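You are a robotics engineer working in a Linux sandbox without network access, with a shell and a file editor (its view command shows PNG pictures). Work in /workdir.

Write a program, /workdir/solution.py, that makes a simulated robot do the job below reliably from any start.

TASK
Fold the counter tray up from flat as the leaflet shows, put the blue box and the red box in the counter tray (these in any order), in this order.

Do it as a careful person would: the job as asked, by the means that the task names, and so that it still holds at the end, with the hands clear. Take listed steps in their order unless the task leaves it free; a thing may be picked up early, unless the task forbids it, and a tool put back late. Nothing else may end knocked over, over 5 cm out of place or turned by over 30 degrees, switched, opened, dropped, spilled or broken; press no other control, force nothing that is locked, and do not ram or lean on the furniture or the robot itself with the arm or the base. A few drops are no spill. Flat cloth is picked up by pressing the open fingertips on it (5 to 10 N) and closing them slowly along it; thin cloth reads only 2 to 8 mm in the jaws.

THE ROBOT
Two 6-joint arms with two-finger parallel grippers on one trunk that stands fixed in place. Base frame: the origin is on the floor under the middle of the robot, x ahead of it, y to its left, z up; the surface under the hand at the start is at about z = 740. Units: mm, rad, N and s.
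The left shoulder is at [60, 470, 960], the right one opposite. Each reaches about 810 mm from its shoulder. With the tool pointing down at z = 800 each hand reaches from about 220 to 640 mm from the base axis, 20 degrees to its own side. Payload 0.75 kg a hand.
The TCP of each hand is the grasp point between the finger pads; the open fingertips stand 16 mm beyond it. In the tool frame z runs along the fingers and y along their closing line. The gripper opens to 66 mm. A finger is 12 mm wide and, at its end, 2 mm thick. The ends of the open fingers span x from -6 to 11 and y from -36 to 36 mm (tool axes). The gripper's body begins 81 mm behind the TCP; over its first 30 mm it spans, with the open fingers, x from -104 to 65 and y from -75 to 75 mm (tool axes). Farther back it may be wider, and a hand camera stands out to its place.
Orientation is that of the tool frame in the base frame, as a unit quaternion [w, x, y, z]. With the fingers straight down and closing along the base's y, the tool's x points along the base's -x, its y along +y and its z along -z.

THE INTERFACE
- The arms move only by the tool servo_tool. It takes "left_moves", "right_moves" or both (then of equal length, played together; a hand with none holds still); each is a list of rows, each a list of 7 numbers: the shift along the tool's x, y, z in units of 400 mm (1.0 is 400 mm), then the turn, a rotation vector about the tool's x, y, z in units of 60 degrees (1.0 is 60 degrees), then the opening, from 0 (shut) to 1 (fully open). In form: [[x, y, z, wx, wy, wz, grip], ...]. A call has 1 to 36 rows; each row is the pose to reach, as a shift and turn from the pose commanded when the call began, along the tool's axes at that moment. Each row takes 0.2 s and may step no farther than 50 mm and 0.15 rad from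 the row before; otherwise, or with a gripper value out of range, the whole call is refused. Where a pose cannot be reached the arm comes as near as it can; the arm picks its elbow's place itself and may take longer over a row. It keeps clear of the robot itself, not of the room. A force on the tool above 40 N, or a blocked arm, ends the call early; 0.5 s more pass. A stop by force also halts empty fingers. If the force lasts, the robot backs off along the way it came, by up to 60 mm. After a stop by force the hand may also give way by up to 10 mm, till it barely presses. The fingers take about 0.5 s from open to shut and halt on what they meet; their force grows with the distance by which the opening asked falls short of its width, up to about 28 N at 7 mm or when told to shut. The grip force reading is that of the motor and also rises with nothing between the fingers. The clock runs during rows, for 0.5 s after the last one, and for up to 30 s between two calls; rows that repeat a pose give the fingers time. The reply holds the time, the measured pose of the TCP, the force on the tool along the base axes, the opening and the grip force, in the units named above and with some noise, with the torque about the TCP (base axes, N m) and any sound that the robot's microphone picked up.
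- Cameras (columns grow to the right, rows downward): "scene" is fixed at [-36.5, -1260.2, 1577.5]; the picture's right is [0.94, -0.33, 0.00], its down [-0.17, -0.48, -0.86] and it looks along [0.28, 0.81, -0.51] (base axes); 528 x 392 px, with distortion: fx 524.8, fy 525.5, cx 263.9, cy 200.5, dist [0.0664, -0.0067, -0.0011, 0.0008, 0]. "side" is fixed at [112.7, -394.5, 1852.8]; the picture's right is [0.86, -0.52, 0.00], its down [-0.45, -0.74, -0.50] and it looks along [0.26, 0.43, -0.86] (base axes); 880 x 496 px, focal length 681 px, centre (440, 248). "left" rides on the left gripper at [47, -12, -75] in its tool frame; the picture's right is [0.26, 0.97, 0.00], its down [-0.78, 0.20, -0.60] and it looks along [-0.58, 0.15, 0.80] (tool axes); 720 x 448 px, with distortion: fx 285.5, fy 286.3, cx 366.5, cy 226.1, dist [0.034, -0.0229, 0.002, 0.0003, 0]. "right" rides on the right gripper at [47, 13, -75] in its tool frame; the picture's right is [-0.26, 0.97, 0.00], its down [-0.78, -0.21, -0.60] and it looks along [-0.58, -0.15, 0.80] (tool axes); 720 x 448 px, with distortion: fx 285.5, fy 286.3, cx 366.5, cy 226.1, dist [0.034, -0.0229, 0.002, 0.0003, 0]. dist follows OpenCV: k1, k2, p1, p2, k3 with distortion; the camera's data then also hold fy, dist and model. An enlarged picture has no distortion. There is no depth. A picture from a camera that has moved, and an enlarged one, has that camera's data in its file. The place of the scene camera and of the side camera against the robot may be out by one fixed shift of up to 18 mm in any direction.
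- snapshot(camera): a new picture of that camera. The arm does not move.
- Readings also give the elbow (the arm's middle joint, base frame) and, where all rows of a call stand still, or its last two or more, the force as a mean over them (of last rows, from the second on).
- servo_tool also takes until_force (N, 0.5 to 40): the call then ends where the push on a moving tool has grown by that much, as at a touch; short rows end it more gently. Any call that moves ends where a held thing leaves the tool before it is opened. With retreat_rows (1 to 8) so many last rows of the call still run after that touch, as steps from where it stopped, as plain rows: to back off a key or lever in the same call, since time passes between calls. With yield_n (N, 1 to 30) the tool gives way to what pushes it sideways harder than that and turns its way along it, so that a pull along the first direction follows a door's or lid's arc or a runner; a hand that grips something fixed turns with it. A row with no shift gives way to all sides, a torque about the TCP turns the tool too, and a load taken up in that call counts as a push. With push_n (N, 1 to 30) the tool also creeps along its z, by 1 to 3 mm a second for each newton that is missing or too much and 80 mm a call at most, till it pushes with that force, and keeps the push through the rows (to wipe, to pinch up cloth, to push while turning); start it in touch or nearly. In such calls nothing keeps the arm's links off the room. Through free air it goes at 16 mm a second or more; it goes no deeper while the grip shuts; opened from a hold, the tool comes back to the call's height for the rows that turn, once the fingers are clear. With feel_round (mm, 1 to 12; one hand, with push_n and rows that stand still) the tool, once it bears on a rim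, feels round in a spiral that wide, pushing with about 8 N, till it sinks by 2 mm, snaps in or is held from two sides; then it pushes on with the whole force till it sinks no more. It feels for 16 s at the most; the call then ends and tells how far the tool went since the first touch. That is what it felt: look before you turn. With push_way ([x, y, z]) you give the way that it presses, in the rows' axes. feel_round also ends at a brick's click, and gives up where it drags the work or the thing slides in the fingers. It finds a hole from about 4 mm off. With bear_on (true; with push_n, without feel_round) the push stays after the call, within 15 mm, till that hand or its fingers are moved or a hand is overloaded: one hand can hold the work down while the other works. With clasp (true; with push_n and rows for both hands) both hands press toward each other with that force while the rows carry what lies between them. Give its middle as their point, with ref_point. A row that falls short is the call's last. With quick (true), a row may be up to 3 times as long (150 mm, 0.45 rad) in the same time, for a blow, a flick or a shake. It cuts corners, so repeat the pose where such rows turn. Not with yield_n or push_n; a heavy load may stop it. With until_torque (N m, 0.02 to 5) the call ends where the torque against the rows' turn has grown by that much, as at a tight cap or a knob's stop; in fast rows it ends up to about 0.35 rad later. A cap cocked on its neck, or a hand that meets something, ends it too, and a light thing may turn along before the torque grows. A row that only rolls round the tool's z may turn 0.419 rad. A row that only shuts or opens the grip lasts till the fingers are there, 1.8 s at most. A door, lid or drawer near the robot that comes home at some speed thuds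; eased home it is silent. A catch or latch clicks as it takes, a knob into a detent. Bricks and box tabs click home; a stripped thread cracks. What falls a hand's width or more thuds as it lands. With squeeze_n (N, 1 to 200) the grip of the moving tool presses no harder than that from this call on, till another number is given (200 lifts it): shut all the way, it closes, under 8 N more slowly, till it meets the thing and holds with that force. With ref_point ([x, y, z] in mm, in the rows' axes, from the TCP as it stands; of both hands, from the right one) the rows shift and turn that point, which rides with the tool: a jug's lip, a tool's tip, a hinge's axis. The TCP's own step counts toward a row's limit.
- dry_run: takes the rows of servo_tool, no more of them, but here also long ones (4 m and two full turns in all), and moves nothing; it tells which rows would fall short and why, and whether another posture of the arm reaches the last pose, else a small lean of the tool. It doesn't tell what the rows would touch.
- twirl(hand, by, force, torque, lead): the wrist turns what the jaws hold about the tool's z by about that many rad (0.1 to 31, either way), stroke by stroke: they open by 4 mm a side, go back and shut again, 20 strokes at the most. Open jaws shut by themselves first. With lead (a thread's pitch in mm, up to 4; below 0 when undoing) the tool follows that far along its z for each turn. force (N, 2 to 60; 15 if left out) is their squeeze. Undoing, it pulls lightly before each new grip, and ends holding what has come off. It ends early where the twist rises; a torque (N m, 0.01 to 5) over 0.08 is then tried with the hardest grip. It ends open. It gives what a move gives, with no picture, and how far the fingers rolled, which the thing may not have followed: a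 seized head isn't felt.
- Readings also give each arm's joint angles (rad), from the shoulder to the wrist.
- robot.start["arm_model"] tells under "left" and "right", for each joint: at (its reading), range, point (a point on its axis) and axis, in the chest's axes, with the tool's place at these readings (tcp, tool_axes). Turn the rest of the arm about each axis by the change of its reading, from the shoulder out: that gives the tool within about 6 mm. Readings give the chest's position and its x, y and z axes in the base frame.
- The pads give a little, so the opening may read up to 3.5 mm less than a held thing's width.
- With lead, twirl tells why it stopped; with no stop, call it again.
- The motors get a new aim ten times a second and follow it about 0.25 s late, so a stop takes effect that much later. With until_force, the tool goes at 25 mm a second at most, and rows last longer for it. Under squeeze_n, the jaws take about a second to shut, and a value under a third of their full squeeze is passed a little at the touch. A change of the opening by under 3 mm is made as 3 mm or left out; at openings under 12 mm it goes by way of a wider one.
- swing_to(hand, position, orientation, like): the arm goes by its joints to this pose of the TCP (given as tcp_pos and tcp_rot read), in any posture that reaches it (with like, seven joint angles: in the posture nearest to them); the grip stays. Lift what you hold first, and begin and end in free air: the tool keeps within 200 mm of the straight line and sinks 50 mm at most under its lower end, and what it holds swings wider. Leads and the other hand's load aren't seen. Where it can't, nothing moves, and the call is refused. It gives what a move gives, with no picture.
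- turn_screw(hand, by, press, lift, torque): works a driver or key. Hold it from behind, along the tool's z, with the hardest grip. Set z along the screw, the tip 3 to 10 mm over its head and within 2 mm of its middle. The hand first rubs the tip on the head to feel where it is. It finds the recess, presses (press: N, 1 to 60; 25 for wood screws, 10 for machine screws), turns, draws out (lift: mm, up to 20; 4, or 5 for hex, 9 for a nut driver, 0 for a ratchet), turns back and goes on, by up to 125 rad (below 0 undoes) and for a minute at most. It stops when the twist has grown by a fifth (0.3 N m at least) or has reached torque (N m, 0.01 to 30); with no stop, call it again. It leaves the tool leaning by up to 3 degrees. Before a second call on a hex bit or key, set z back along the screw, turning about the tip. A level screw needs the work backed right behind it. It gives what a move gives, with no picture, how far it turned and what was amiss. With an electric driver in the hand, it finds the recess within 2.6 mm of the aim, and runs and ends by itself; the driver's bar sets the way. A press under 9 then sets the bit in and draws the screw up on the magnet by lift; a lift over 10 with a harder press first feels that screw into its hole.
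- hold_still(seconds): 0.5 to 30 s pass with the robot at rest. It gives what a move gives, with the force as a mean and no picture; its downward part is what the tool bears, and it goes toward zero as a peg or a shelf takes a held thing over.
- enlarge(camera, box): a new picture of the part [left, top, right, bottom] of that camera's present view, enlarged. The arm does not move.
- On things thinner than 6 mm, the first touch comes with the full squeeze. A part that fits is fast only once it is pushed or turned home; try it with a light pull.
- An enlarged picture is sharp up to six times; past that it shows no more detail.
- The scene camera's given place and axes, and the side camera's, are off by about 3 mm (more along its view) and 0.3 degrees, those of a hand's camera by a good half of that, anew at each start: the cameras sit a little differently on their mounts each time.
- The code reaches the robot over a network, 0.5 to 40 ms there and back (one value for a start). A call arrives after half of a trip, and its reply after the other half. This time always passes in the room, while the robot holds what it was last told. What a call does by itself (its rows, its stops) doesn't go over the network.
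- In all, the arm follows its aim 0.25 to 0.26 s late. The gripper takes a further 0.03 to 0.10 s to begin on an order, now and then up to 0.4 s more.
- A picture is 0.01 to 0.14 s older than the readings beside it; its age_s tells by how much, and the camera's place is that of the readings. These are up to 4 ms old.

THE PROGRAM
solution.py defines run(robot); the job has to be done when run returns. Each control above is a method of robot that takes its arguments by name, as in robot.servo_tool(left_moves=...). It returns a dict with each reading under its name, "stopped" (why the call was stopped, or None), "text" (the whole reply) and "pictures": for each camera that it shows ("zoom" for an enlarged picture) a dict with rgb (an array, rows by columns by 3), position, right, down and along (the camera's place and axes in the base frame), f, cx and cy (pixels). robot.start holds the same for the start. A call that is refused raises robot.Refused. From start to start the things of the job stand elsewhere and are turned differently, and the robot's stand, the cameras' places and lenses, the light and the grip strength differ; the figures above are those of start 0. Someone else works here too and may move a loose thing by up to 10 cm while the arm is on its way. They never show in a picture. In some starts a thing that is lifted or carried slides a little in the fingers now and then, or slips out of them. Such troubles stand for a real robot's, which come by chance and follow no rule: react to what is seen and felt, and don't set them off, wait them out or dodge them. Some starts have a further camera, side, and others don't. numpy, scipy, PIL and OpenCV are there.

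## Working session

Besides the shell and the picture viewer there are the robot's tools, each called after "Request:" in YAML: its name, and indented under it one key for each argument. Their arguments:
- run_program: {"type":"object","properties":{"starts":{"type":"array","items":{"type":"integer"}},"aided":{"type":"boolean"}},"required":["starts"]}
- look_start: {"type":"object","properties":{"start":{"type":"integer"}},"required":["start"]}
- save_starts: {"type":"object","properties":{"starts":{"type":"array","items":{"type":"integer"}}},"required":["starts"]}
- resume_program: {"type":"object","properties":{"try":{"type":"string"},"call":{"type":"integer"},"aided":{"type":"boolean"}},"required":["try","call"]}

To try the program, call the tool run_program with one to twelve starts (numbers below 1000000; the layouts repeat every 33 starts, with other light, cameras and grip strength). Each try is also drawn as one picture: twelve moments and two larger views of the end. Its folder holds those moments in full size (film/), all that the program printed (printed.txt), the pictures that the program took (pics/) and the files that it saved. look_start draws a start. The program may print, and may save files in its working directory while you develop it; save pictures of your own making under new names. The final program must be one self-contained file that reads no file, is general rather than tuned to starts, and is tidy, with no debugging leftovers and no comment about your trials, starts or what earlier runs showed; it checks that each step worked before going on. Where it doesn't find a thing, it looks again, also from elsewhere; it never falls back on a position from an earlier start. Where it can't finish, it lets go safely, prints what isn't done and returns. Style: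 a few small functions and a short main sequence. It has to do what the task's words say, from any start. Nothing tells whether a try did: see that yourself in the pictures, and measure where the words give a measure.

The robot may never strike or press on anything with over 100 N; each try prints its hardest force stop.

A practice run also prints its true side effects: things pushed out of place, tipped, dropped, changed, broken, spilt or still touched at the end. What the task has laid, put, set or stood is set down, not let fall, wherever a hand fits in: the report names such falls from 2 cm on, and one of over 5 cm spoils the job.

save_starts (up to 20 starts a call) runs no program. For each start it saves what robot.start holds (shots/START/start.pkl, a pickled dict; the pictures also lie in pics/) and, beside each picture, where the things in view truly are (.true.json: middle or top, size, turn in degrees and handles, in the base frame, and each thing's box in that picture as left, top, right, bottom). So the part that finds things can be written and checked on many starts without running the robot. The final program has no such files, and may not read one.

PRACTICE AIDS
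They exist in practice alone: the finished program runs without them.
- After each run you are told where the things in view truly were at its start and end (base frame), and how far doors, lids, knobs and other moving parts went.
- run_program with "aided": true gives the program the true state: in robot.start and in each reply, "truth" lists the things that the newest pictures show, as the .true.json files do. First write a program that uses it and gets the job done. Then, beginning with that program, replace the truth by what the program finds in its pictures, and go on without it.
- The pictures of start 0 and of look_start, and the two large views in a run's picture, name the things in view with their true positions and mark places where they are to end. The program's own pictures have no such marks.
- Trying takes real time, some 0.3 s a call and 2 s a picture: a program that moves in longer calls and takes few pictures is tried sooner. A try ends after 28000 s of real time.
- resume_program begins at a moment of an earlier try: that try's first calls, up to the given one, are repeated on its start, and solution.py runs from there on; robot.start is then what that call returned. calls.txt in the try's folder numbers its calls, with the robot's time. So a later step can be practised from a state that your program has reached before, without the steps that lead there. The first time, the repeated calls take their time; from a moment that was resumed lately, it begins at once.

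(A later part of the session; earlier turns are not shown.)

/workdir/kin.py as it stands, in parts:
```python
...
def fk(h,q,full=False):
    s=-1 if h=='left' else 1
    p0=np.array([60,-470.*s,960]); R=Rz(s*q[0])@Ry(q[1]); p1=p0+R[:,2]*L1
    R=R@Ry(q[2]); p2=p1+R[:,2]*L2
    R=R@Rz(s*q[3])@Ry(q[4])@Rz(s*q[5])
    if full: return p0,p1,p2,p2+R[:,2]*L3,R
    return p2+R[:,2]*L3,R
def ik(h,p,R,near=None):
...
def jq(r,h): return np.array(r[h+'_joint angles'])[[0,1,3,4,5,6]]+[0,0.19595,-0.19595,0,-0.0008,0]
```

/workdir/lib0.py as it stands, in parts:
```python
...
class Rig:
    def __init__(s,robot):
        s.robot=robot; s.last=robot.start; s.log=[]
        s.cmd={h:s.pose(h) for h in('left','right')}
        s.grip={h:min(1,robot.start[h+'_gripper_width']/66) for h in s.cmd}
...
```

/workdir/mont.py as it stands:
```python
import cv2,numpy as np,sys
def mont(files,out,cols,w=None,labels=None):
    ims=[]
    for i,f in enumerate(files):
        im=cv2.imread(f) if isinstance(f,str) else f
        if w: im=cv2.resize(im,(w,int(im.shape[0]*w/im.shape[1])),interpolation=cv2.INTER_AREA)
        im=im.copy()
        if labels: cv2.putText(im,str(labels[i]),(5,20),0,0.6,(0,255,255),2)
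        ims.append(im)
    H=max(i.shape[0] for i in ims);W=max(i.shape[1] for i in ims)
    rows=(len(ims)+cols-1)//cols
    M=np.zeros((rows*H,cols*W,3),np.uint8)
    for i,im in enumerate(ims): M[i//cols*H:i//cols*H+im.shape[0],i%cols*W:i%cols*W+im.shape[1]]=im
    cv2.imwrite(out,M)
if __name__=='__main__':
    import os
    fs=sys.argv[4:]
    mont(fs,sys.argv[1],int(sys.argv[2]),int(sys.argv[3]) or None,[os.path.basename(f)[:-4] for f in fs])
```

Request:
run_program:
  starts: [13,6,26]
  aided: true

```text
start 13: the program crashed; ended at 5 s after 5 calls; force stops 0; side effects: none; picture: runs/006_start13/film.png
truly, at the start (base frame, mm): counter tray middle [451.0, 4.0, 741.0], turned -77.0 degrees; blue box middle [276.0, 392.0, 761.0], turned -19.0 degrees; counter tray inside top [455.0, 5.0, 743.0], turned -77.0 degrees; red box middle [354.0, -208.0, 761.0], turned 110.0 degrees; counter tray right front ear middle [387.0, -129.0, 741.0], turned to 0.0 degrees (shut 90.0, open 0.0); counter tray right outer wall middle [478.0, -113.0, 741.0], turned to 0.0 degrees (shut 90.0, open 0.0); counter tray right wall top middle [485.0, -145.0, 741.0], turned to 0.0 degrees (shut 90.0, open 0.0); counter tray right inner wall middle [492.0, -176.0, 741.0], turned to 0.0 degrees (shut 90.0, open 0.0); counter tray front wall middle [360.0, -16.0, 741.0], turned to 0.0 degrees (shut 90.0, open 0.0); counter tray right back ear middle [566.0, -89.0, 741.0], turned to 0.0 degrees (shut 90.0, open 0.0); counter tray back wall middle [542.0, 24.0, 741.0], turned to 0.0 degrees (shut 90.0, open 0.0); counter tray left inner wall middle [411.0, 184.0, 741.0], turned to 0.0 degrees (shut 90.0, open 0.0); counter tray left wall top middle [418.0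, 153.0, 741.0], turned to 0.0 degrees (shut 90.0, open 0.0); counter tray left front ear middle [336.0, 97.0, 741.0], turned to 0.0 degrees (shut 90.0, open 0.0); counter tray left outer wall middle [425.0, 121.0, 741.0], turned to 0.0 degrees (shut 90.0, open 0.0); counter tray left back ear middle [515.0, 137.0, 741.0], turned to 0.0 degrees (shut 90.0, open 0.0)
truly, at the end (base frame, mm): counter tray middle [451.0, 4.0, 741.0], turned -77.0 degrees; blue box middle [276.0, 392.0, 761.0], turned -19.0 degrees; counter tray inside top [455.0, 5.0, 743.0], turned -77.0 degrees; red box middle [354.0, -208.0, 761.0], turned 110.0 degrees; counter tray left inner wall middle [411.0, 184.0, 741.0], turned to 0.0 degrees (shut 90.0, open 0.0); counter tray left wall top middle [418.0, 153.0, 741.0], turned to 0.0 degrees (shut 90.0, open 0.0); counter tray right wall top middle [485.0, -145.0, 741.0], turned to 0.0 degrees (shut 90.0, open 0.0); counter tray right inner wall middle [492.0, -176.0, 741.0], turned to 0.0 degrees (shut 90.0, open 0.0); counter tray right outer wall middle [478.0, -113.0, 741.0], turned to 0.0 degrees (shut 90.0, open 0.0); counter tray right front ear middle [387.0, -129.0, 741.0], turned to 0.0 degrees (shut 90.0, open 0.0); counter tray left outer wall middle [425.0, 121.0, 741.0], turned to 0.0 degrees (shut 90.0, open 0.0); counter tray left front ear middle [336.0, 97.0, 741.0], turned to 0.0 degrees (shut 90.0, open 0.0); counter tray left back ear middle [515.0, 137.0, 741.0], turned to 0.0 degrees (shut 90.0, open 0.0); counter tray right back ear middle [566.0, -89.0, 741.0], turned to 0.0 degrees (shut 90.0, open 0.0); counter tray front wall middle [360.0, -16.0, 741.0], turned to 0.0 degrees (shut 90.0, open 0.0); counter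 tray back wall middle [542.0, 24.0, 741.0], turned to 0.0 degrees (shut 90.0, open 0.0)
truly, parts that move: counter tray right front ear turns from 90 (shut) to 0 (open) degrees: 0 at the start, 0 to 0 on the way, 0 at the end; counter tray right outer wall turns from 90 (shut) to 0 (open) degrees: 0 at the start, 0 to 0 on the way, 0 at the end; counter tray right wall top turns from 90 (shut) to 0 (open) degrees: 0 at the start, 0 to 0 on the way, 0 at the end; counter tray right inner wall turns from 90 (shut) to 0 (open) degrees: 0 at the start, 0 to 0 on the way, 0 at the end; counter tray front wall turns from 90 (shut) to 0 (open) degrees: 0 at the start, 0 to 0 on the way, 0 at the end; counter tray right back ear turns from 90 (shut) to 0 (open) degrees: 0 at the start, 0 to 0 on the way, 0 at the end; counter tray back wall turns from 90 (shut) to 0 (open) degrees: 0 at the start, 0 to 0 on the way, 0 at the end; counter tray left inner wall turns from 90 (shut) to 0 (open) degrees: 0 at the start, 0 to 0 on the way, 0 at the end
Traceback (most recent call last):
  File "solution.py", line 106, in run
    q=ik(h,*tg[h][:2],jq(G.last,h))
                      ~~^^^^^^^^^^
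  File "solution.py", line 27, in jq
    def jq(r,h): return np.array(r[h+'_joint angles'])[[0,1,3,4,5,6]]+[0,0.19595,-0.19595,0,-0.0008,0]
                                 ~^^^^^^^^^^^^^^^^^^^
KeyError: 'left_joint angles'

start 6: the program crashed; ended at 5 s after 5 calls; force stops 0; side effects: none; picture: runs/006_start6/film.png
truly, at the start (base frame, mm): counter tray middle [449.0, 15.0, 741.0], turned -72.0 degrees; blue box middle [433.0, 398.0, 761.0], turned -167.0 degrees; counter tray inside top [452.0, 16.0, 743.0], turned -72.0 degrees; red box middle [557.0, -317.0, 761.0], turned -23.0 degrees; counter tray left inner wall middle [393.0, 191.0, 741.0], turned to 0.0 degrees (shut 90.0, open 0.0); counter tray right front ear middle [396.0, -123.0, 741.0], turned to 0.0 degrees (shut 90.0, open 0.0); counter tray left wall top middle [402.0, 160.0, 741.0], turned to 0.0 degrees (shut 90.0, open 0.0); counter tray left outer wall middle [412.0, 130.0, 741.0], turned to 0.0 degrees (shut 90.0, open 0.0); counter tray front wall middle [360.0, -13.0, 741.0], turned to 0.0 degrees (shut 90.0, open 0.0); counter tray left front ear middle [326.0, 98.0, 741.0], turned to 0.0 degrees (shut 90.0, open 0.0); counter tray left back ear middle [501.0, 154.0, 741.0], turned to 0.0 degrees (shut 90.0, open 0.0); counter tray right outer wall middle [485.0, -99.0, 741.0], turned to 0.0 degrees (shut 90.0, open 0.0); counter tray right wall top middle [495.0, -130.0, 741.0], turned to 0.0 degrees (shut 90.0, open 0.0); counter tray right inner wall middle [504.0, -160.0, 741.0], turned to 0.0 degrees (shut 90.0, open 0.0); counter tray right back ear middle [571.0, -68.0, 741.0], turned to 0.0 degrees (shut 90.0, open 0.0); counter tray back wall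 middle [537.0, 43.0, 741.0], turned to 0.0 degrees (shut 90.0, open 0.0)
truly, at the end (base frame, mm): counter tray middle [449.0, 15.0, 741.0], turned -72.0 degrees; blue box middle [433.0, 398.0, 761.0], turned -167.0 degrees; counter tray inside top [452.0, 16.0, 743.0], turned -72.0 degrees; red box middle [557.0, -317.0, 761.0], turned -23.0 degrees; counter tray left inner wall middle [393.0, 191.0, 741.0], turned to 0.0 degrees (shut 90.0, open 0.0); counter tray left wall top middle [402.0, 160.0, 741.0], turned to 0.0 degrees (shut 90.0, open 0.0); counter tray right wall top middle [495.0, -130.0, 741.0], turned to 0.0 degrees (shut 90.0, open 0.0); counter tray right inner wall middle [504.0, -160.0, 741.0], turned to 0.0 degrees (shut 90.0, open 0.0); counter tray right front ear middle [396.0, -123.0, 741.0], turned to 0.0 degrees (shut 90.0, open 0.0); counter tray left outer wall middle [412.0, 130.0, 741.0], turned to 0.0 degrees (shut 90.0, open 0.0); counter tray right outer wall middle [485.0, -99.0, 741.0], turned to 0.0 degrees (shut 90.0, open 0.0); counter tray left back ear middle [501.0, 154.0, 741.0], turned to 0.0 degrees (shut 90.0, open 0.0); counter tray left front ear middle [326.0, 98.0, 741.0], turned to 0.0 degrees (shut 90.0, open 0.0); counter tray right back ear middle [571.0, -68.0, 741.0], turned to 0.0 degrees (shut 90.0, open 0.0); counter tray front wall middle [360.0, -13.0, 741.0], turned to 0.0 degrees (shut 90.0, open 0.0); counter tray back wall middle [537.0, 43.0, 741.0], turned to 0.0 degrees (shut 90.0, open 0.0)
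truly, parts that move: counter tray left inner wall turns from 90 (shut) to 0 (open) degrees: 0 at the start, 0 to 0 on the way, 0 at the end; counter tray right front ear turns from 90 (shut) to 0 (open) degrees: 0 at the start, 0 to 0 on the way, 0 at the end; counter tray left wall top turns from 90 (shut) to 0 (open) degrees: 0 at the start, 0 to 0 on the way, 0 at the end; counter tray left outer wall turns from 90 (shut) to 0 (open) degrees: 0 at the start, 0 to 0 on the way, 0 at the end; counter tray front wall turns from 90 (shut) to 0 (open) degrees: 0 at the start, 0 to 0 on the way, 0 at the end; counter tray left front ear turns from 90 (shut) to 0 (open) degrees: 0 at the start, 0 to 0 on the way, 0 at the end; counter tray left back ear turns from 90 (shut) to 0 (open) degrees: 0 at the start, 0 to 0 on the way, 0 at the end; counter tray right outer wall turns from 90 (shut) to 0 (open) degrees: 0 at the start, 0 to 0 on the way, 0 at the end
Traceback (most recent call last):
  File "solution.py", line 106, in run
    q=ik(h,*tg[h][:2],jq(G.last,h))
                      ~~^^^^^^^^^^
  File "solution.py", line 27, in jq
    def jq(r,h): return np.array(r[h+'_joint angles'])[[0,1,3,4,5,6]]+[0,0.19595,-0.19595,0,-0.0008,0]
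                                 ~^^^^^^^^^^^^^^^^^^^
KeyError: 'left_joint angles'

start 26: the program crashed; ended at 5 s after 5 calls; force stops 0; side effects: none; picture: runs/006_start26/film.png
truly, at the start (base frame, mm): counter tray middle [444.0, 53.0, 741.0], turned 64.0 degrees; blue box middle [419.0, 303.0, 761.0], turned -178.0 degrees; counter tray inside top [440.0, 54.0, 743.0], turned 64.0 degrees; red box middle [320.0, -213.0, 761.0], turned -172.0 degrees; counter tray left inner wall middle [364.0, -113.0, 741.0], turned to 0.0 degrees (shut 90.0, open 0.0); counter tray left wall top middle [378.0, -85.0, 741.0], turned to 0.0 degrees (shut 90.0, open 0.0); counter tray left outer wall middle [392.0, -55.0, 741.0], turned to 0.0 degrees (shut 90.0, open 0.0); counter tray right back ear middle [412.0, 197.0, 741.0], turned to 0.0 degrees (shut 90.0, open 0.0); counter tray left back ear middle [311.0, -12.0, 741.0], turned to 0.0 degrees (shut 90.0, open 0.0); counter tray back wall middle [360.0, 93.0, 741.0], turned to 0.0 degrees (shut 90.0, open 0.0); counter tray left front ear middle [476.0, -92.0, 741.0], turned to 0.0 degrees (shut 90.0, open 0.0); counter tray right outer wall middle [496.0, 161.0, 741.0], turned to 0.0 degrees (shut 90.0, open 0.0); counter tray right wall top middle [510.0, 190.0, 741.0], turned to 0.0 degrees (shut 90.0, open 0.0); counter tray right inner wall middle [524.0, 219.0, 741.0], turned to 0.0 degrees (shut 90.0, open 0.0); counter tray front wall middle [528.0, 12.0, 741.0], turned to 0.0 degrees (shut 90.0, open 0.0); counter tray right front ear middle [577.0, 117.0, 741.0], turned to 0.0 degrees (shut 90.0, open 0.0)
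truly, at the end (base frame, mm): counter tray middle [444.0, 53.0, 741.0], turned 64.0 degrees; blue box middle [419.0, 303.0, 761.0], turned -178.0 degrees; counter tray inside top [440.0, 54.0, 743.0], turned 64.0 degrees; red box middle [320.0, -213.0, 761.0], turned -172.0 degrees; counter tray right back ear middle [412.0, 197.0, 741.0], turned to 0.0 degrees (shut 90.0, open 0.0); counter tray left front ear middle [476.0, -92.0, 741.0], turned to 0.0 degrees (shut 90.0, open 0.0); counter tray right wall top middle [510.0, 190.0, 741.0], turned to 0.0 degrees (shut 90.0, open 0.0); counter tray right outer wall middle [496.0, 161.0, 741.0], turned to 0.0 degrees (shut 90.0, open 0.0); counter tray right inner wall middle [524.0, 219.0, 741.0], turned to 0.0 degrees (shut 90.0, open 0.0); counter tray left inner wall middle [364.0, -113.0, 741.0], turned to 0.0 degrees (shut 90.0, open 0.0); counter tray left wall top middle [378.0, -85.0, 741.0], turned to 0.0 degrees (shut 90.0, open 0.0); counter tray back wall middle [360.0, 93.0, 741.0], turned to 0.0 degrees (shut 90.0, open 0.0); counter tray left outer wall middle [392.0, -55.0, 741.0], turned to 0.0 degrees (shut 90.0, open 0.0); counter tray front wall middle [528.0, 12.0, 741.0], turned to 0.0 degrees (shut 90.0, open 0.0); counter tray right front ear middle [577.0, 117.0, 741.0], turned to 0.0 degrees (shut 90.0, open 0.0); counter tray left back ear middle [311.0, -12.0, 741.0], turned to 0.0 degrees (shut 90.0, open 0.0)
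truly, parts that move: counter tray left inner wall turns from 90 (shut) to 0 (open) degrees: 0 at the start, 0 to 0 on the way, 0 at the end; counter tray left wall top turns from 90 (shut) to 0 (open) degrees: 0 at the start, 0 to 0 on the way, 0 at the end; counter tray left outer wall turns from 90 (shut) to 0 (open) degrees: 0 at the start, 0 to 0 on the way, 0 at the end; counter tray right back ear turns from 90 (shut) to 0 (open) degrees: 0 at the start, 0 to 0 on the way, 0 at the end; counter tray left back ear turns from 90 (shut) to 0 (open) degrees: 0 at the start, 0 to 0 on the way, 0 at the end; counter tray back wall turns from 90 (shut) to 0 (open) degrees: 0 at the start, 0 to 0 on the way, 0 at the end; counter tray left front ear turns from 90 (shut) to 0 (open) degrees: 0 at the start, 0 to 0 on the way, 0 at the end; counter tray right outer wall turns from 90 (shut) to 0 (open) degrees: 0 at the start, 0 to 0 on the way, 0 at the end
Traceback (most recent call last):
  File "solution.py", line 106, in run
    q=ik(h,*tg[h][:2],jq(G.last,h))
                      ~~^^^^^^^^^^
  File "solution.py", line 27, in jq
    def jq(r,h): return np.array(r[h+'_joint angles'])[[0,1,3,4,5,6]]+[0,0.19595,-0.19595,0,-0.0008,0]
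                                 ~^^^^^^^^^^^^^^^^^^^
KeyError: 'left_joint angles'
```

```bash
cd /workdir; ls runs; d=$(ls -d runs/*start13 | tail -1); python3 mont.py v/a.png 4 480 $(ls $d/pics/*left.png | head -8) $(ls $d/pics/*right.png | tail -8)
```

```text
003_start5
004_start31
005_start5
006_start13
006_start26
006_start6
```

View /workdir/v/a.png

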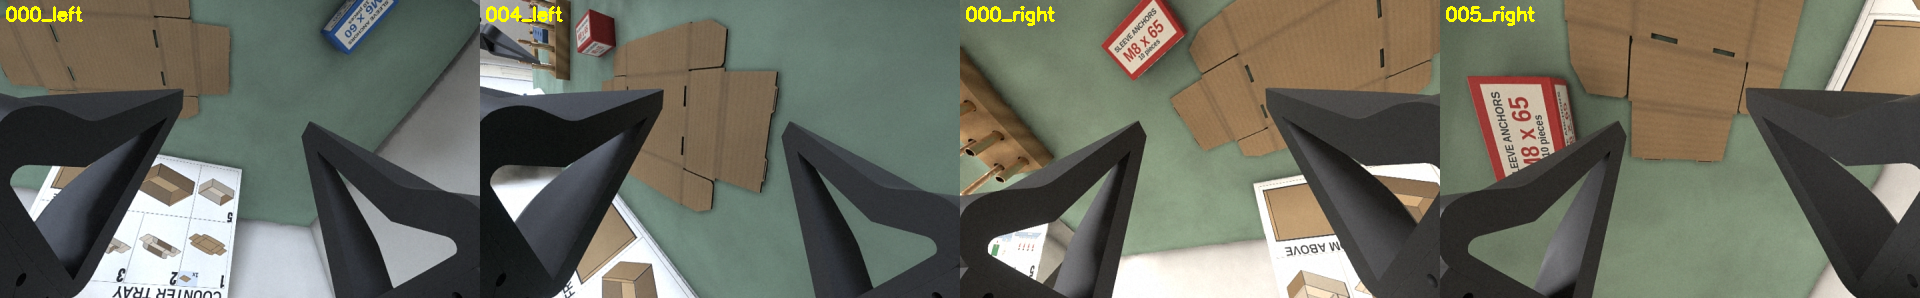

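```bash
cd /workdir; sed -i "s/        s.last=r$/        s.last={**s.last,**r}/" lib0.py; cat kin.py lib0.py e3.py > solution.py; python3 - <<'E'
import pickle
log=pickle.load(open('/workdir/runs/006_start13/log.pkl','rb'))
for tag,r,c in log: print(tag,len(r.get('truth',[])),list(r)[:8])
print(log[-1][1]['text'])
E
```

```text
 16 ['stopped', 'text', 'time', 'left_tcp_pos', 'left_tcp_rot', 'left_ft_force', 'left_torque', 'left_gripper_width']
far 16 ['stopped', 'text', 'time', 'left_tcp_pos', 'left_tcp_rot', 'left_ft_force', 'left_torque', 'left_gripper_width']
1 16 ['stopped', 'text', 'time', 'left_tcp_pos', 'left_tcp_rot', 'left_ft_force', 'left_torque', 'left_gripper_width']
snapleft 16 ['stopped', 'text', 'taken', 'truth']
snapright 16 ['stopped', 'text', 'taken', 'truth']
taken
```

Request:
run_program:
  starts: [13,6]
  aided: true

```text
start 13: the program ran to its end; ended at 56 s after 77 calls; force stops 0; side effects: none; picture: runs/007_start13/film.png
truly, at the start (base frame, mm): counter tray middle [451.0, 4.0, 741.0], turned -77.0 degrees; blue box middle [276.0, 392.0, 761.0], turned -19.0 degrees; counter tray inside top [455.0, 5.0, 743.0], turned -77.0 degrees; red box middle [354.0, -208.0, 761.0], turned 110.0 degrees; counter tray right front ear middle [387.0, -129.0, 741.0], turned to 0.0 degrees (shut 90.0, open 0.0); counter tray right outer wall middle [478.0, -113.0, 741.0], turned to 0.0 degrees (shut 90.0, open 0.0); counter tray right wall top middle [485.0, -145.0, 741.0], turned to 0.0 degrees (shut 90.0, open 0.0); counter tray right inner wall middle [492.0, -176.0, 741.0], turned to 0.0 degrees (shut 90.0, open 0.0); counter tray front wall middle [360.0, -16.0, 741.0], turned to 0.0 degrees (shut 90.0, open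 0.0); counter tray right back ear middle [566.0, -89.0, 741.0], turned to 0.0 degrees (shut 90.0, open 0.0); counter tray back wall middle [542.0, 24.0, 741.0], turned to 0.0 degrees (shut 90.0, open 0.0); counter tray left inner wall middle [411.0, 184.0, 741.0], turned to 0.0 degrees (shut 90.0, open 0.0); counter tray left wall top middle [418.0, 153.0, 741.0], turned to 0.0 degrees (shut 90.0, open 0.0); counter tray left front ear middle [336.0, 97.0, 741.0], turned to 0.0 degrees (shut 90.0, open 0.0); counter tray left outer wall middle [425.0, 121.0, 741.0], turned to 0.0 degrees (shut 90.0, open 0.0); counter tray left back ear middle [515.0, 137.0, 741.0], turned to 0.0 degrees (shut 90.0, open 0.0)
truly, at the end (base frame, mm): counter tray middle [451.0, 4.0, 741.0], turned -77.0 degrees; blue box middle [276.0, 392.0, 761.0], turned -19.0 degrees; counter tray inside top [455.0, 5.0, 743.0], turned -77.0 degrees; red box middle [354.0, -208.0, 761.0], turned 110.0 degrees; counter tray right front ear middle [387.0, -129.0, 741.0], turned to 0.0 degrees (shut 90.0, open 0.0); counter tray right inner wall middle [492.0, -176.0, 741.0], turned to 0.0 degrees (shut 90.0, open 0.0); counter tray right wall top middle [485.0, -145.0, 741.0], turned to 0.0 degrees (shut 90.0, open 0.0); counter tray right outer wall middle [478.0, -113.0, 741.0], turned to 0.0 degrees (shut 90.0, open 0.0); counter tray left inner wall middle [411.0, 184.0, 741.0], turned to 0.0 degrees (shut 90.0, open 0.0); counter tray front wall middle [360.0, -16.0, 741.0], turned to 0.0 degrees (shut 90.0, open 0.0); counter tray left wall top middle [418.0, 153.0, 741.0], turned to 0.0 degrees (shut 90.0, open 0.0); counter tray left outer wall middle [425.0, 121.0, 741.0], turned to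 0.0 degrees (shut 90.0, open 0.0); counter tray right back ear middle [566.0, -89.0, 741.0], turned to 0.0 degrees (shut 90.0, open 0.0); counter tray left front ear middle [336.0, 97.0, 741.0], turned to 0.0 degrees (shut 90.0, open 0.0); counter tray left back ear middle [515.0, 137.0, 741.0], turned to 0.0 degrees (shut 90.0, open 0.0); counter tray back wall middle [542.0, 24.0, 741.0], turned to 0.0 degrees (shut 90.0, open 0.0)
truly, parts that move: counter tray right front ear turns from 90 (shut) to 0 (open) degrees: 0 at the start, 0 to 0 on the way, 0 at the end; counter tray right outer wall turns from 90 (shut) to 0 (open) degrees: 0 at the start, 0 to 0 on the way, 0 at the end; counter tray right wall top turns from 90 (shut) to 0 (open) degrees: 0 at the start, 0 to 0 on the way, 0 at the end; counter tray right inner wall turns from 90 (shut) to 0 (open) degrees: 0 at the start, 0 to 0 on the way, 0 at the end; counter tray front wall turns from 90 (shut) to 0 (open) degrees: 0 at the start, 0 to 0 on the way, 0 at the end; counter tray right back ear turns from 90 (shut) to 0 (open) degrees: 0 at the start, 0 to 0 on the way, 0 at the end; counter tray back wall turns from 90 (shut) to 0 (open) degrees: 0 at the start, 0 to 0 on the way, 0 at the end; counter tray left inner wall turns from 90 (shut) to 0 (open) degrees: 0 at the start, 0 to 0 on the way, 0 at the end

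start 6: the program ran to its end; ended at 56 s after 77 calls; force stops 0; side effects: none; picture: runs/007_start6/film.png
truly, at the start (base frame, mm): counter tray middle [449.0, 15.0, 741.0], turned -72.0 degrees; blue box middle [433.0, 398.0, 761.0], turned -167.0 degrees; counter tray inside top [452.0, 16.0, 743.0], turned -72.0 degrees; red box middle [557.0, -317.0, 761.0], turned -23.0 degrees; counter tray left inner wall middle [393.0, 191.0, 741.0], turned to 0.0 degrees (shut 90.0, open 0.0); counter tray right front ear middle [396.0, -123.0, 741.0], turned to 0.0 degrees (shut 90.0, open 0.0); counter tray left wall top middle [402.0, 160.0, 741.0], turned to 0.0 degrees (shut 90.0, open 0.0); counter tray left outer wall middle [412.0, 130.0, 741.0], turned to 0.0 degrees (shut 90.0, open 0.0); counter tray front wall middle [360.0, -13.0, 741.0], turned to 0.0 degrees (shut 90.0, open 0.0); counter tray left front ear middle [326.0, 98.0, 741.0], turned to 0.0 degrees (shut 90.0, open 0.0); counter tray left back ear middle [501.0, 154.0, 741.0], turned to 0.0 degrees (shut 90.0, open 0.0); counter tray right outer wall middle [485.0, -99.0, 741.0], turned to 0.0 degrees (shut 90.0, open 0.0); counter tray right wall top middle [495.0, -130.0, 741.0], turned to 0.0 degrees (shut 90.0, open 0.0); counter tray right inner wall middle [504.0, -160.0, 741.0], turned to 0.0 degrees (shut 90.0, open 0.0); counter tray right back ear middle [571.0, -68.0, 741.0], turned to 0.0 degrees (shut 90.0, open 0.0); counter tray back wall middle [537.0, 43.0, 741.0], turned to 0.0 degrees (shut 90.0, open 0.0)
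truly, at the end (base frame, mm): counter tray middle [449.0, 15.0, 741.0], turned -72.0 degrees; blue box middle [433.0, 398.0, 761.0], turned -167.0 degrees; counter tray inside top [452.0, 16.0, 743.0], turned -72.0 degrees; red box middle [557.0, -317.0, 761.0], turned -23.0 degrees; counter tray right front ear middle [396.0, -123.0, 741.0], turned to 0.0 degrees (shut 90.0, open 0.0); counter tray right inner wall middle [504.0, -160.0, 741.0], turned to 0.0 degrees (shut 90.0, open 0.0); counter tray right wall top middle [495.0, -130.0, 741.0], turned to 0.0 degrees (shut 90.0, open 0.0); counter tray right outer wall middle [485.0, -99.0, 741.0], turned to 0.0 degrees (shut 90.0, open 0.0); counter tray left inner wall middle [393.0, 191.0, 741.0], turned to 0.0 degrees (shut 90.0, open 0.0); counter tray left wall top middle [402.0, 160.0, 741.0], turned to 0.0 degrees (shut 90.0, open 0.0); counter tray front wall middle [360.0, -13.0, 741.0], turned to 0.0 degrees (shut 90.0, open 0.0); counter tray left outer wall middle [412.0, 130.0, 741.0], turned to 0.0 degrees (shut 90.0, open 0.0); counter tray left front ear middle [326.0, 98.0, 741.0], turned to 0.0 degrees (shut 90.0, open 0.0); counter tray right back ear middle [571.0, -68.0, 741.0], turned to 0.0 degrees (shut 90.0, open 0.0); counter tray left back ear middle [501.0, 154.0, 741.0], turned to 0.0 degrees (shut 90.0, open 0.0); counter tray back wall middle [537.0, 43.0, 741.0], turned to 0.0 degrees (shut 90.0, open 0.0)
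truly, parts that move: counter tray left inner wall turns from 90 (shut) to 0 (open) degrees: 0 at the start, 0 to 0 on the way, 0 at the end; counter tray right front ear turns from 90 (shut) to 0 (open) degrees: 0 at the start, 0 to 0 on the way, 0 at the end; counter tray left wall top turns from 90 (shut) to 0 (open) degrees: 0 at the start, 0 to 0 on the way, 0 at the end; counter tray left outer wall turns from 90 (shut) to 0 (open) degrees: 0 at the start, 0 to 0 on the way, 0 at the end; counter tray front wall turns from 90 (shut) to 0 (open) degrees: 0 at the start, 0 to 0 on the way, 0 at the end; counter tray left front ear turns from 90 (shut) to 0 (open) degrees: 0 at the start, 0 to 0 on the way, 0 at the end; counter tray left back ear turns from 90 (shut) to 0 (open) degrees: 0 at the start, 0 to 0 on the way, 0 at the end; counter tray right outer wall turns from 90 (shut) to 0 (open) degrees: 0 at the start, 0 to 0 on the way, 0 at the end
```

```bash
cd /workdir; cat > an2.py <<'E'
from kin import *
import pickle,sys,glob
from lib0 import qmat
np.set_printoptions(suppress=True,linewidth=200,precision=0)
for d in sorted(glob.glob('runs/007*')):
  log=pickle.load(open(d+'/log.pkl','rb'))
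  for h in('left','right'):
    print(d,h); rows=[]
    for tag,r,cmd in log:
        if tag not in('1','-1'):continue
        q=jq(r,h); e=1000*(ik(h,*cmd[h],q)-q)
        if tag=='1': e1=e
        else:
            p0,p1,p2,p3,R=fk(h,q,True); rr=lambda p:np.hypot(*(p-p0)[:2])
            rows.append((rr(p2),rr(p1),rr(p3),(e1+e)/2,np.abs(e1-e)/2))
    for r in sorted(rows,key=lambda r:r[0])[::2]: print('%4.0f %4.0f %4.0f'%r[:3],*r[3:])
E
python3 an2.py
```

```text
runs/007_start13 left
 275   39  347 [-1. -1. -3. -7. -2.  5.] [ 4. 16.  8.  3.  5.  3.]
 313   97  368 [-0. -0. -4. -2.  1.  2.] [ 2. 17.  6.  5.  5.  1.]
 344  147  403 [-0. -7. -0. -4. -0.  2.] [ 3. 17.  4.  9.  2.  1.]
 367  147  407 [-1. -2. -3. -2. -2. -2.] [ 7. 19. 12.  2.  7. 14.]
 380  179  392 [-1. -7. -3. -5. -1.  7.] [ 1. 18.  9.  2.  8.  9.]
 389  135  469 [ 4. -6.  0.  0. -5.  3.] [ 1. 20. 11.  8.  9.  1.]
 402  132  445 [ -8.  -5.   1.   7.  -1. -11.] [ 3. 22. 12.  3.  7.  6.]
runs/007_start13 right
 294  115  416 [-8. -1.  3. -0.  3. -3.] [ 3. 15. 12.  3.  5. 11.]
 314   81  422 [ 0. -1.  3.  2. -4. -2.] [ 2. 19.  9.  7.  7.  0.]
 370  184  457 [-4. -6.  3. -4. -5. -1.] [ 3. 21. 10.  6.  7.  4.]
 394  139  472 [ 4. -5. -2. -8. -4.  9.] [ 3. 20. 11.  3.  6.  6.]
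 405  152  497 [-5. -6.  3. -7. -1.  2.] [ 5. 21.  9.  2.  1.  6.]
 409  147  461 [-0. -4. -1.  2. -3.  2.] [ 2. 20. 13.  5. 10.  4.]
 419  163  476 [ 3. -7.  5.  1. -5. -1.] [ 1. 20.  7.  4.  4.  1.]
runs/007_start6 left
 275   39  348 [-0. -1. -1. -9. -2.  8.] [ 3. 16.  8.  7.  6.  0.]
 314   97  370 [-1. -2. -2. -8.  1.  9.] [ 0. 16.  9.  3.  7.  6.]
 345  147  404 [-1. -7.  1. -5. -3.  4.] [ 2. 17.  7.  8.  6.  1.]
 368  148  407 [-1. -7. -0. -7. -5.  7.] [ 1. 19. 12.  2.  9.  7.]
 380  178  392 [-2. -4. -2. -3. -3. -1.] [ 2. 18.  8.  3.  7.  5.]
 386  132  467 [  1.   1. -10.  -4.   2.   6.] [ 3. 17.  9.  3.  4.  6.]
 401  131  443 [ 1. -5. -2.  2.  1.  3.] [ 1. 18.  8.  7.  6.  4.]
runs/007_start6 right
 292  116  413 [  0.  -3.  -3. -11.  -5.  10.] [ 2. 20.  8.  7.  4.  0.]
 313   81  422 [ 2. -3.  2. -7. -9.  6.] [ 4. 16.  8.  9.  7.  1.]
 369  185  455 [  0. -11.   4.  -3.  -9.  -1.] [ 3. 21.  9.  7.  8.  2.]
 394  140  471 [ 2. -6. -2. -6. -7.  7.] [ 4. 24. 10.  8.  5.  1.]
 404  152  495 [  0.  -6.  -2. -10.  -4.   4.] [ 3. 20. 10.  6.  7.  4.]
 409  147  462 [ 1. -8.  5. -2. -5. -2.] [ 3. 20.  7.  7.  3.  1.]
 421  173  496 [ 0. -4. -4. -6. -2.  4.] [ 3. 23. 12.  4. 11.  3.]
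```

```bash
cd /workdir
cat > vis0.py <<'E'
import json,cv2,numpy as np
def load(f):
    c=json.load(open(f[:-4]+'.json')); c={k:(np.array(v,float) if isinstance(v,list) else v) for k,v in c.items()}
    c['rgb']=cv2.imread(f)[:,:,::-1].copy(); return c
def camR(c):
    M=np.column_stack([c['right'],c['down'],c['along']]); u,_,v=np.linalg.svd(M); return u@v
def project(c,P,pose=None):
    p,R=pose if pose is not None else (c['position'],camR(c))
    d=(np.asarray(P,float)-p)@R; z=np.maximum(d[...,2],1e-3); x,y=d[...,0]/z,d[...,1]/z
    if 'dist' in c:
        k1,k2,p1,p2,k3=c['dist']; r=np.minimum(x*x+y*y,3.0); s=1+k1*r+k2*r*r+k3*r**3
        x,y=x*s+2*p1*x*y+p2*(r+2*x*x),y*s+p1*(r+2*y*y)+2*p2*x*y
    return np.stack([c['cx']+c['f']*x,c['cy']+c.get('fy',c['f'])*y],-1)
def rectify(c,ctr,yaw,hw,hh,k,z=743,pose=None):
    u,v=np.meshgrid(np.arange(-hw*k,hw*k+1)/k,-np.arange(-hh*k,hh*k+1)/k); a=np.radians(yaw)
    P=np.stack([ctr[0]+u*np.cos(a)-v*np.sin(a),ctr[1]+u*np.sin(a)+v*np.cos(a),u*0+z],-1)
    m=project(c,P,pose).astype(np.float32)-0.5
    return cv2.remap(c['rgb'],m[...,0],m[...,1],cv2.INTER_CUBIC)
E
python3 - <<'E'
from vis0 import *
c=load('runs/003_start5/pics/003_zoom.png'); print(c['rgb'].shape,c['f'])
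k=4
im=rectify(c,[362,149],-89.6,240,150,k)[:,:,::-1].copy()
im=cv2.convertScaleAbs(im,alpha=1.5)
for u in range(-240,241,20):
    cv2.putText(im,str(u),((u+240)*k-12,12),0,0.4,(0,255,255))
    for v in range(-140,141,20): cv2.circle(im,((u+240)*k,(150-v)*k),1,(255,255,0),-1)
for v in range(-140,141,20): cv2.putText(im,str(v),(2,(150-v)*k),0,0.4,(0,255,255))
cv2.imwrite('v/a.png',im)
E
```

```text
(393, 528, 3) 1075.6
```

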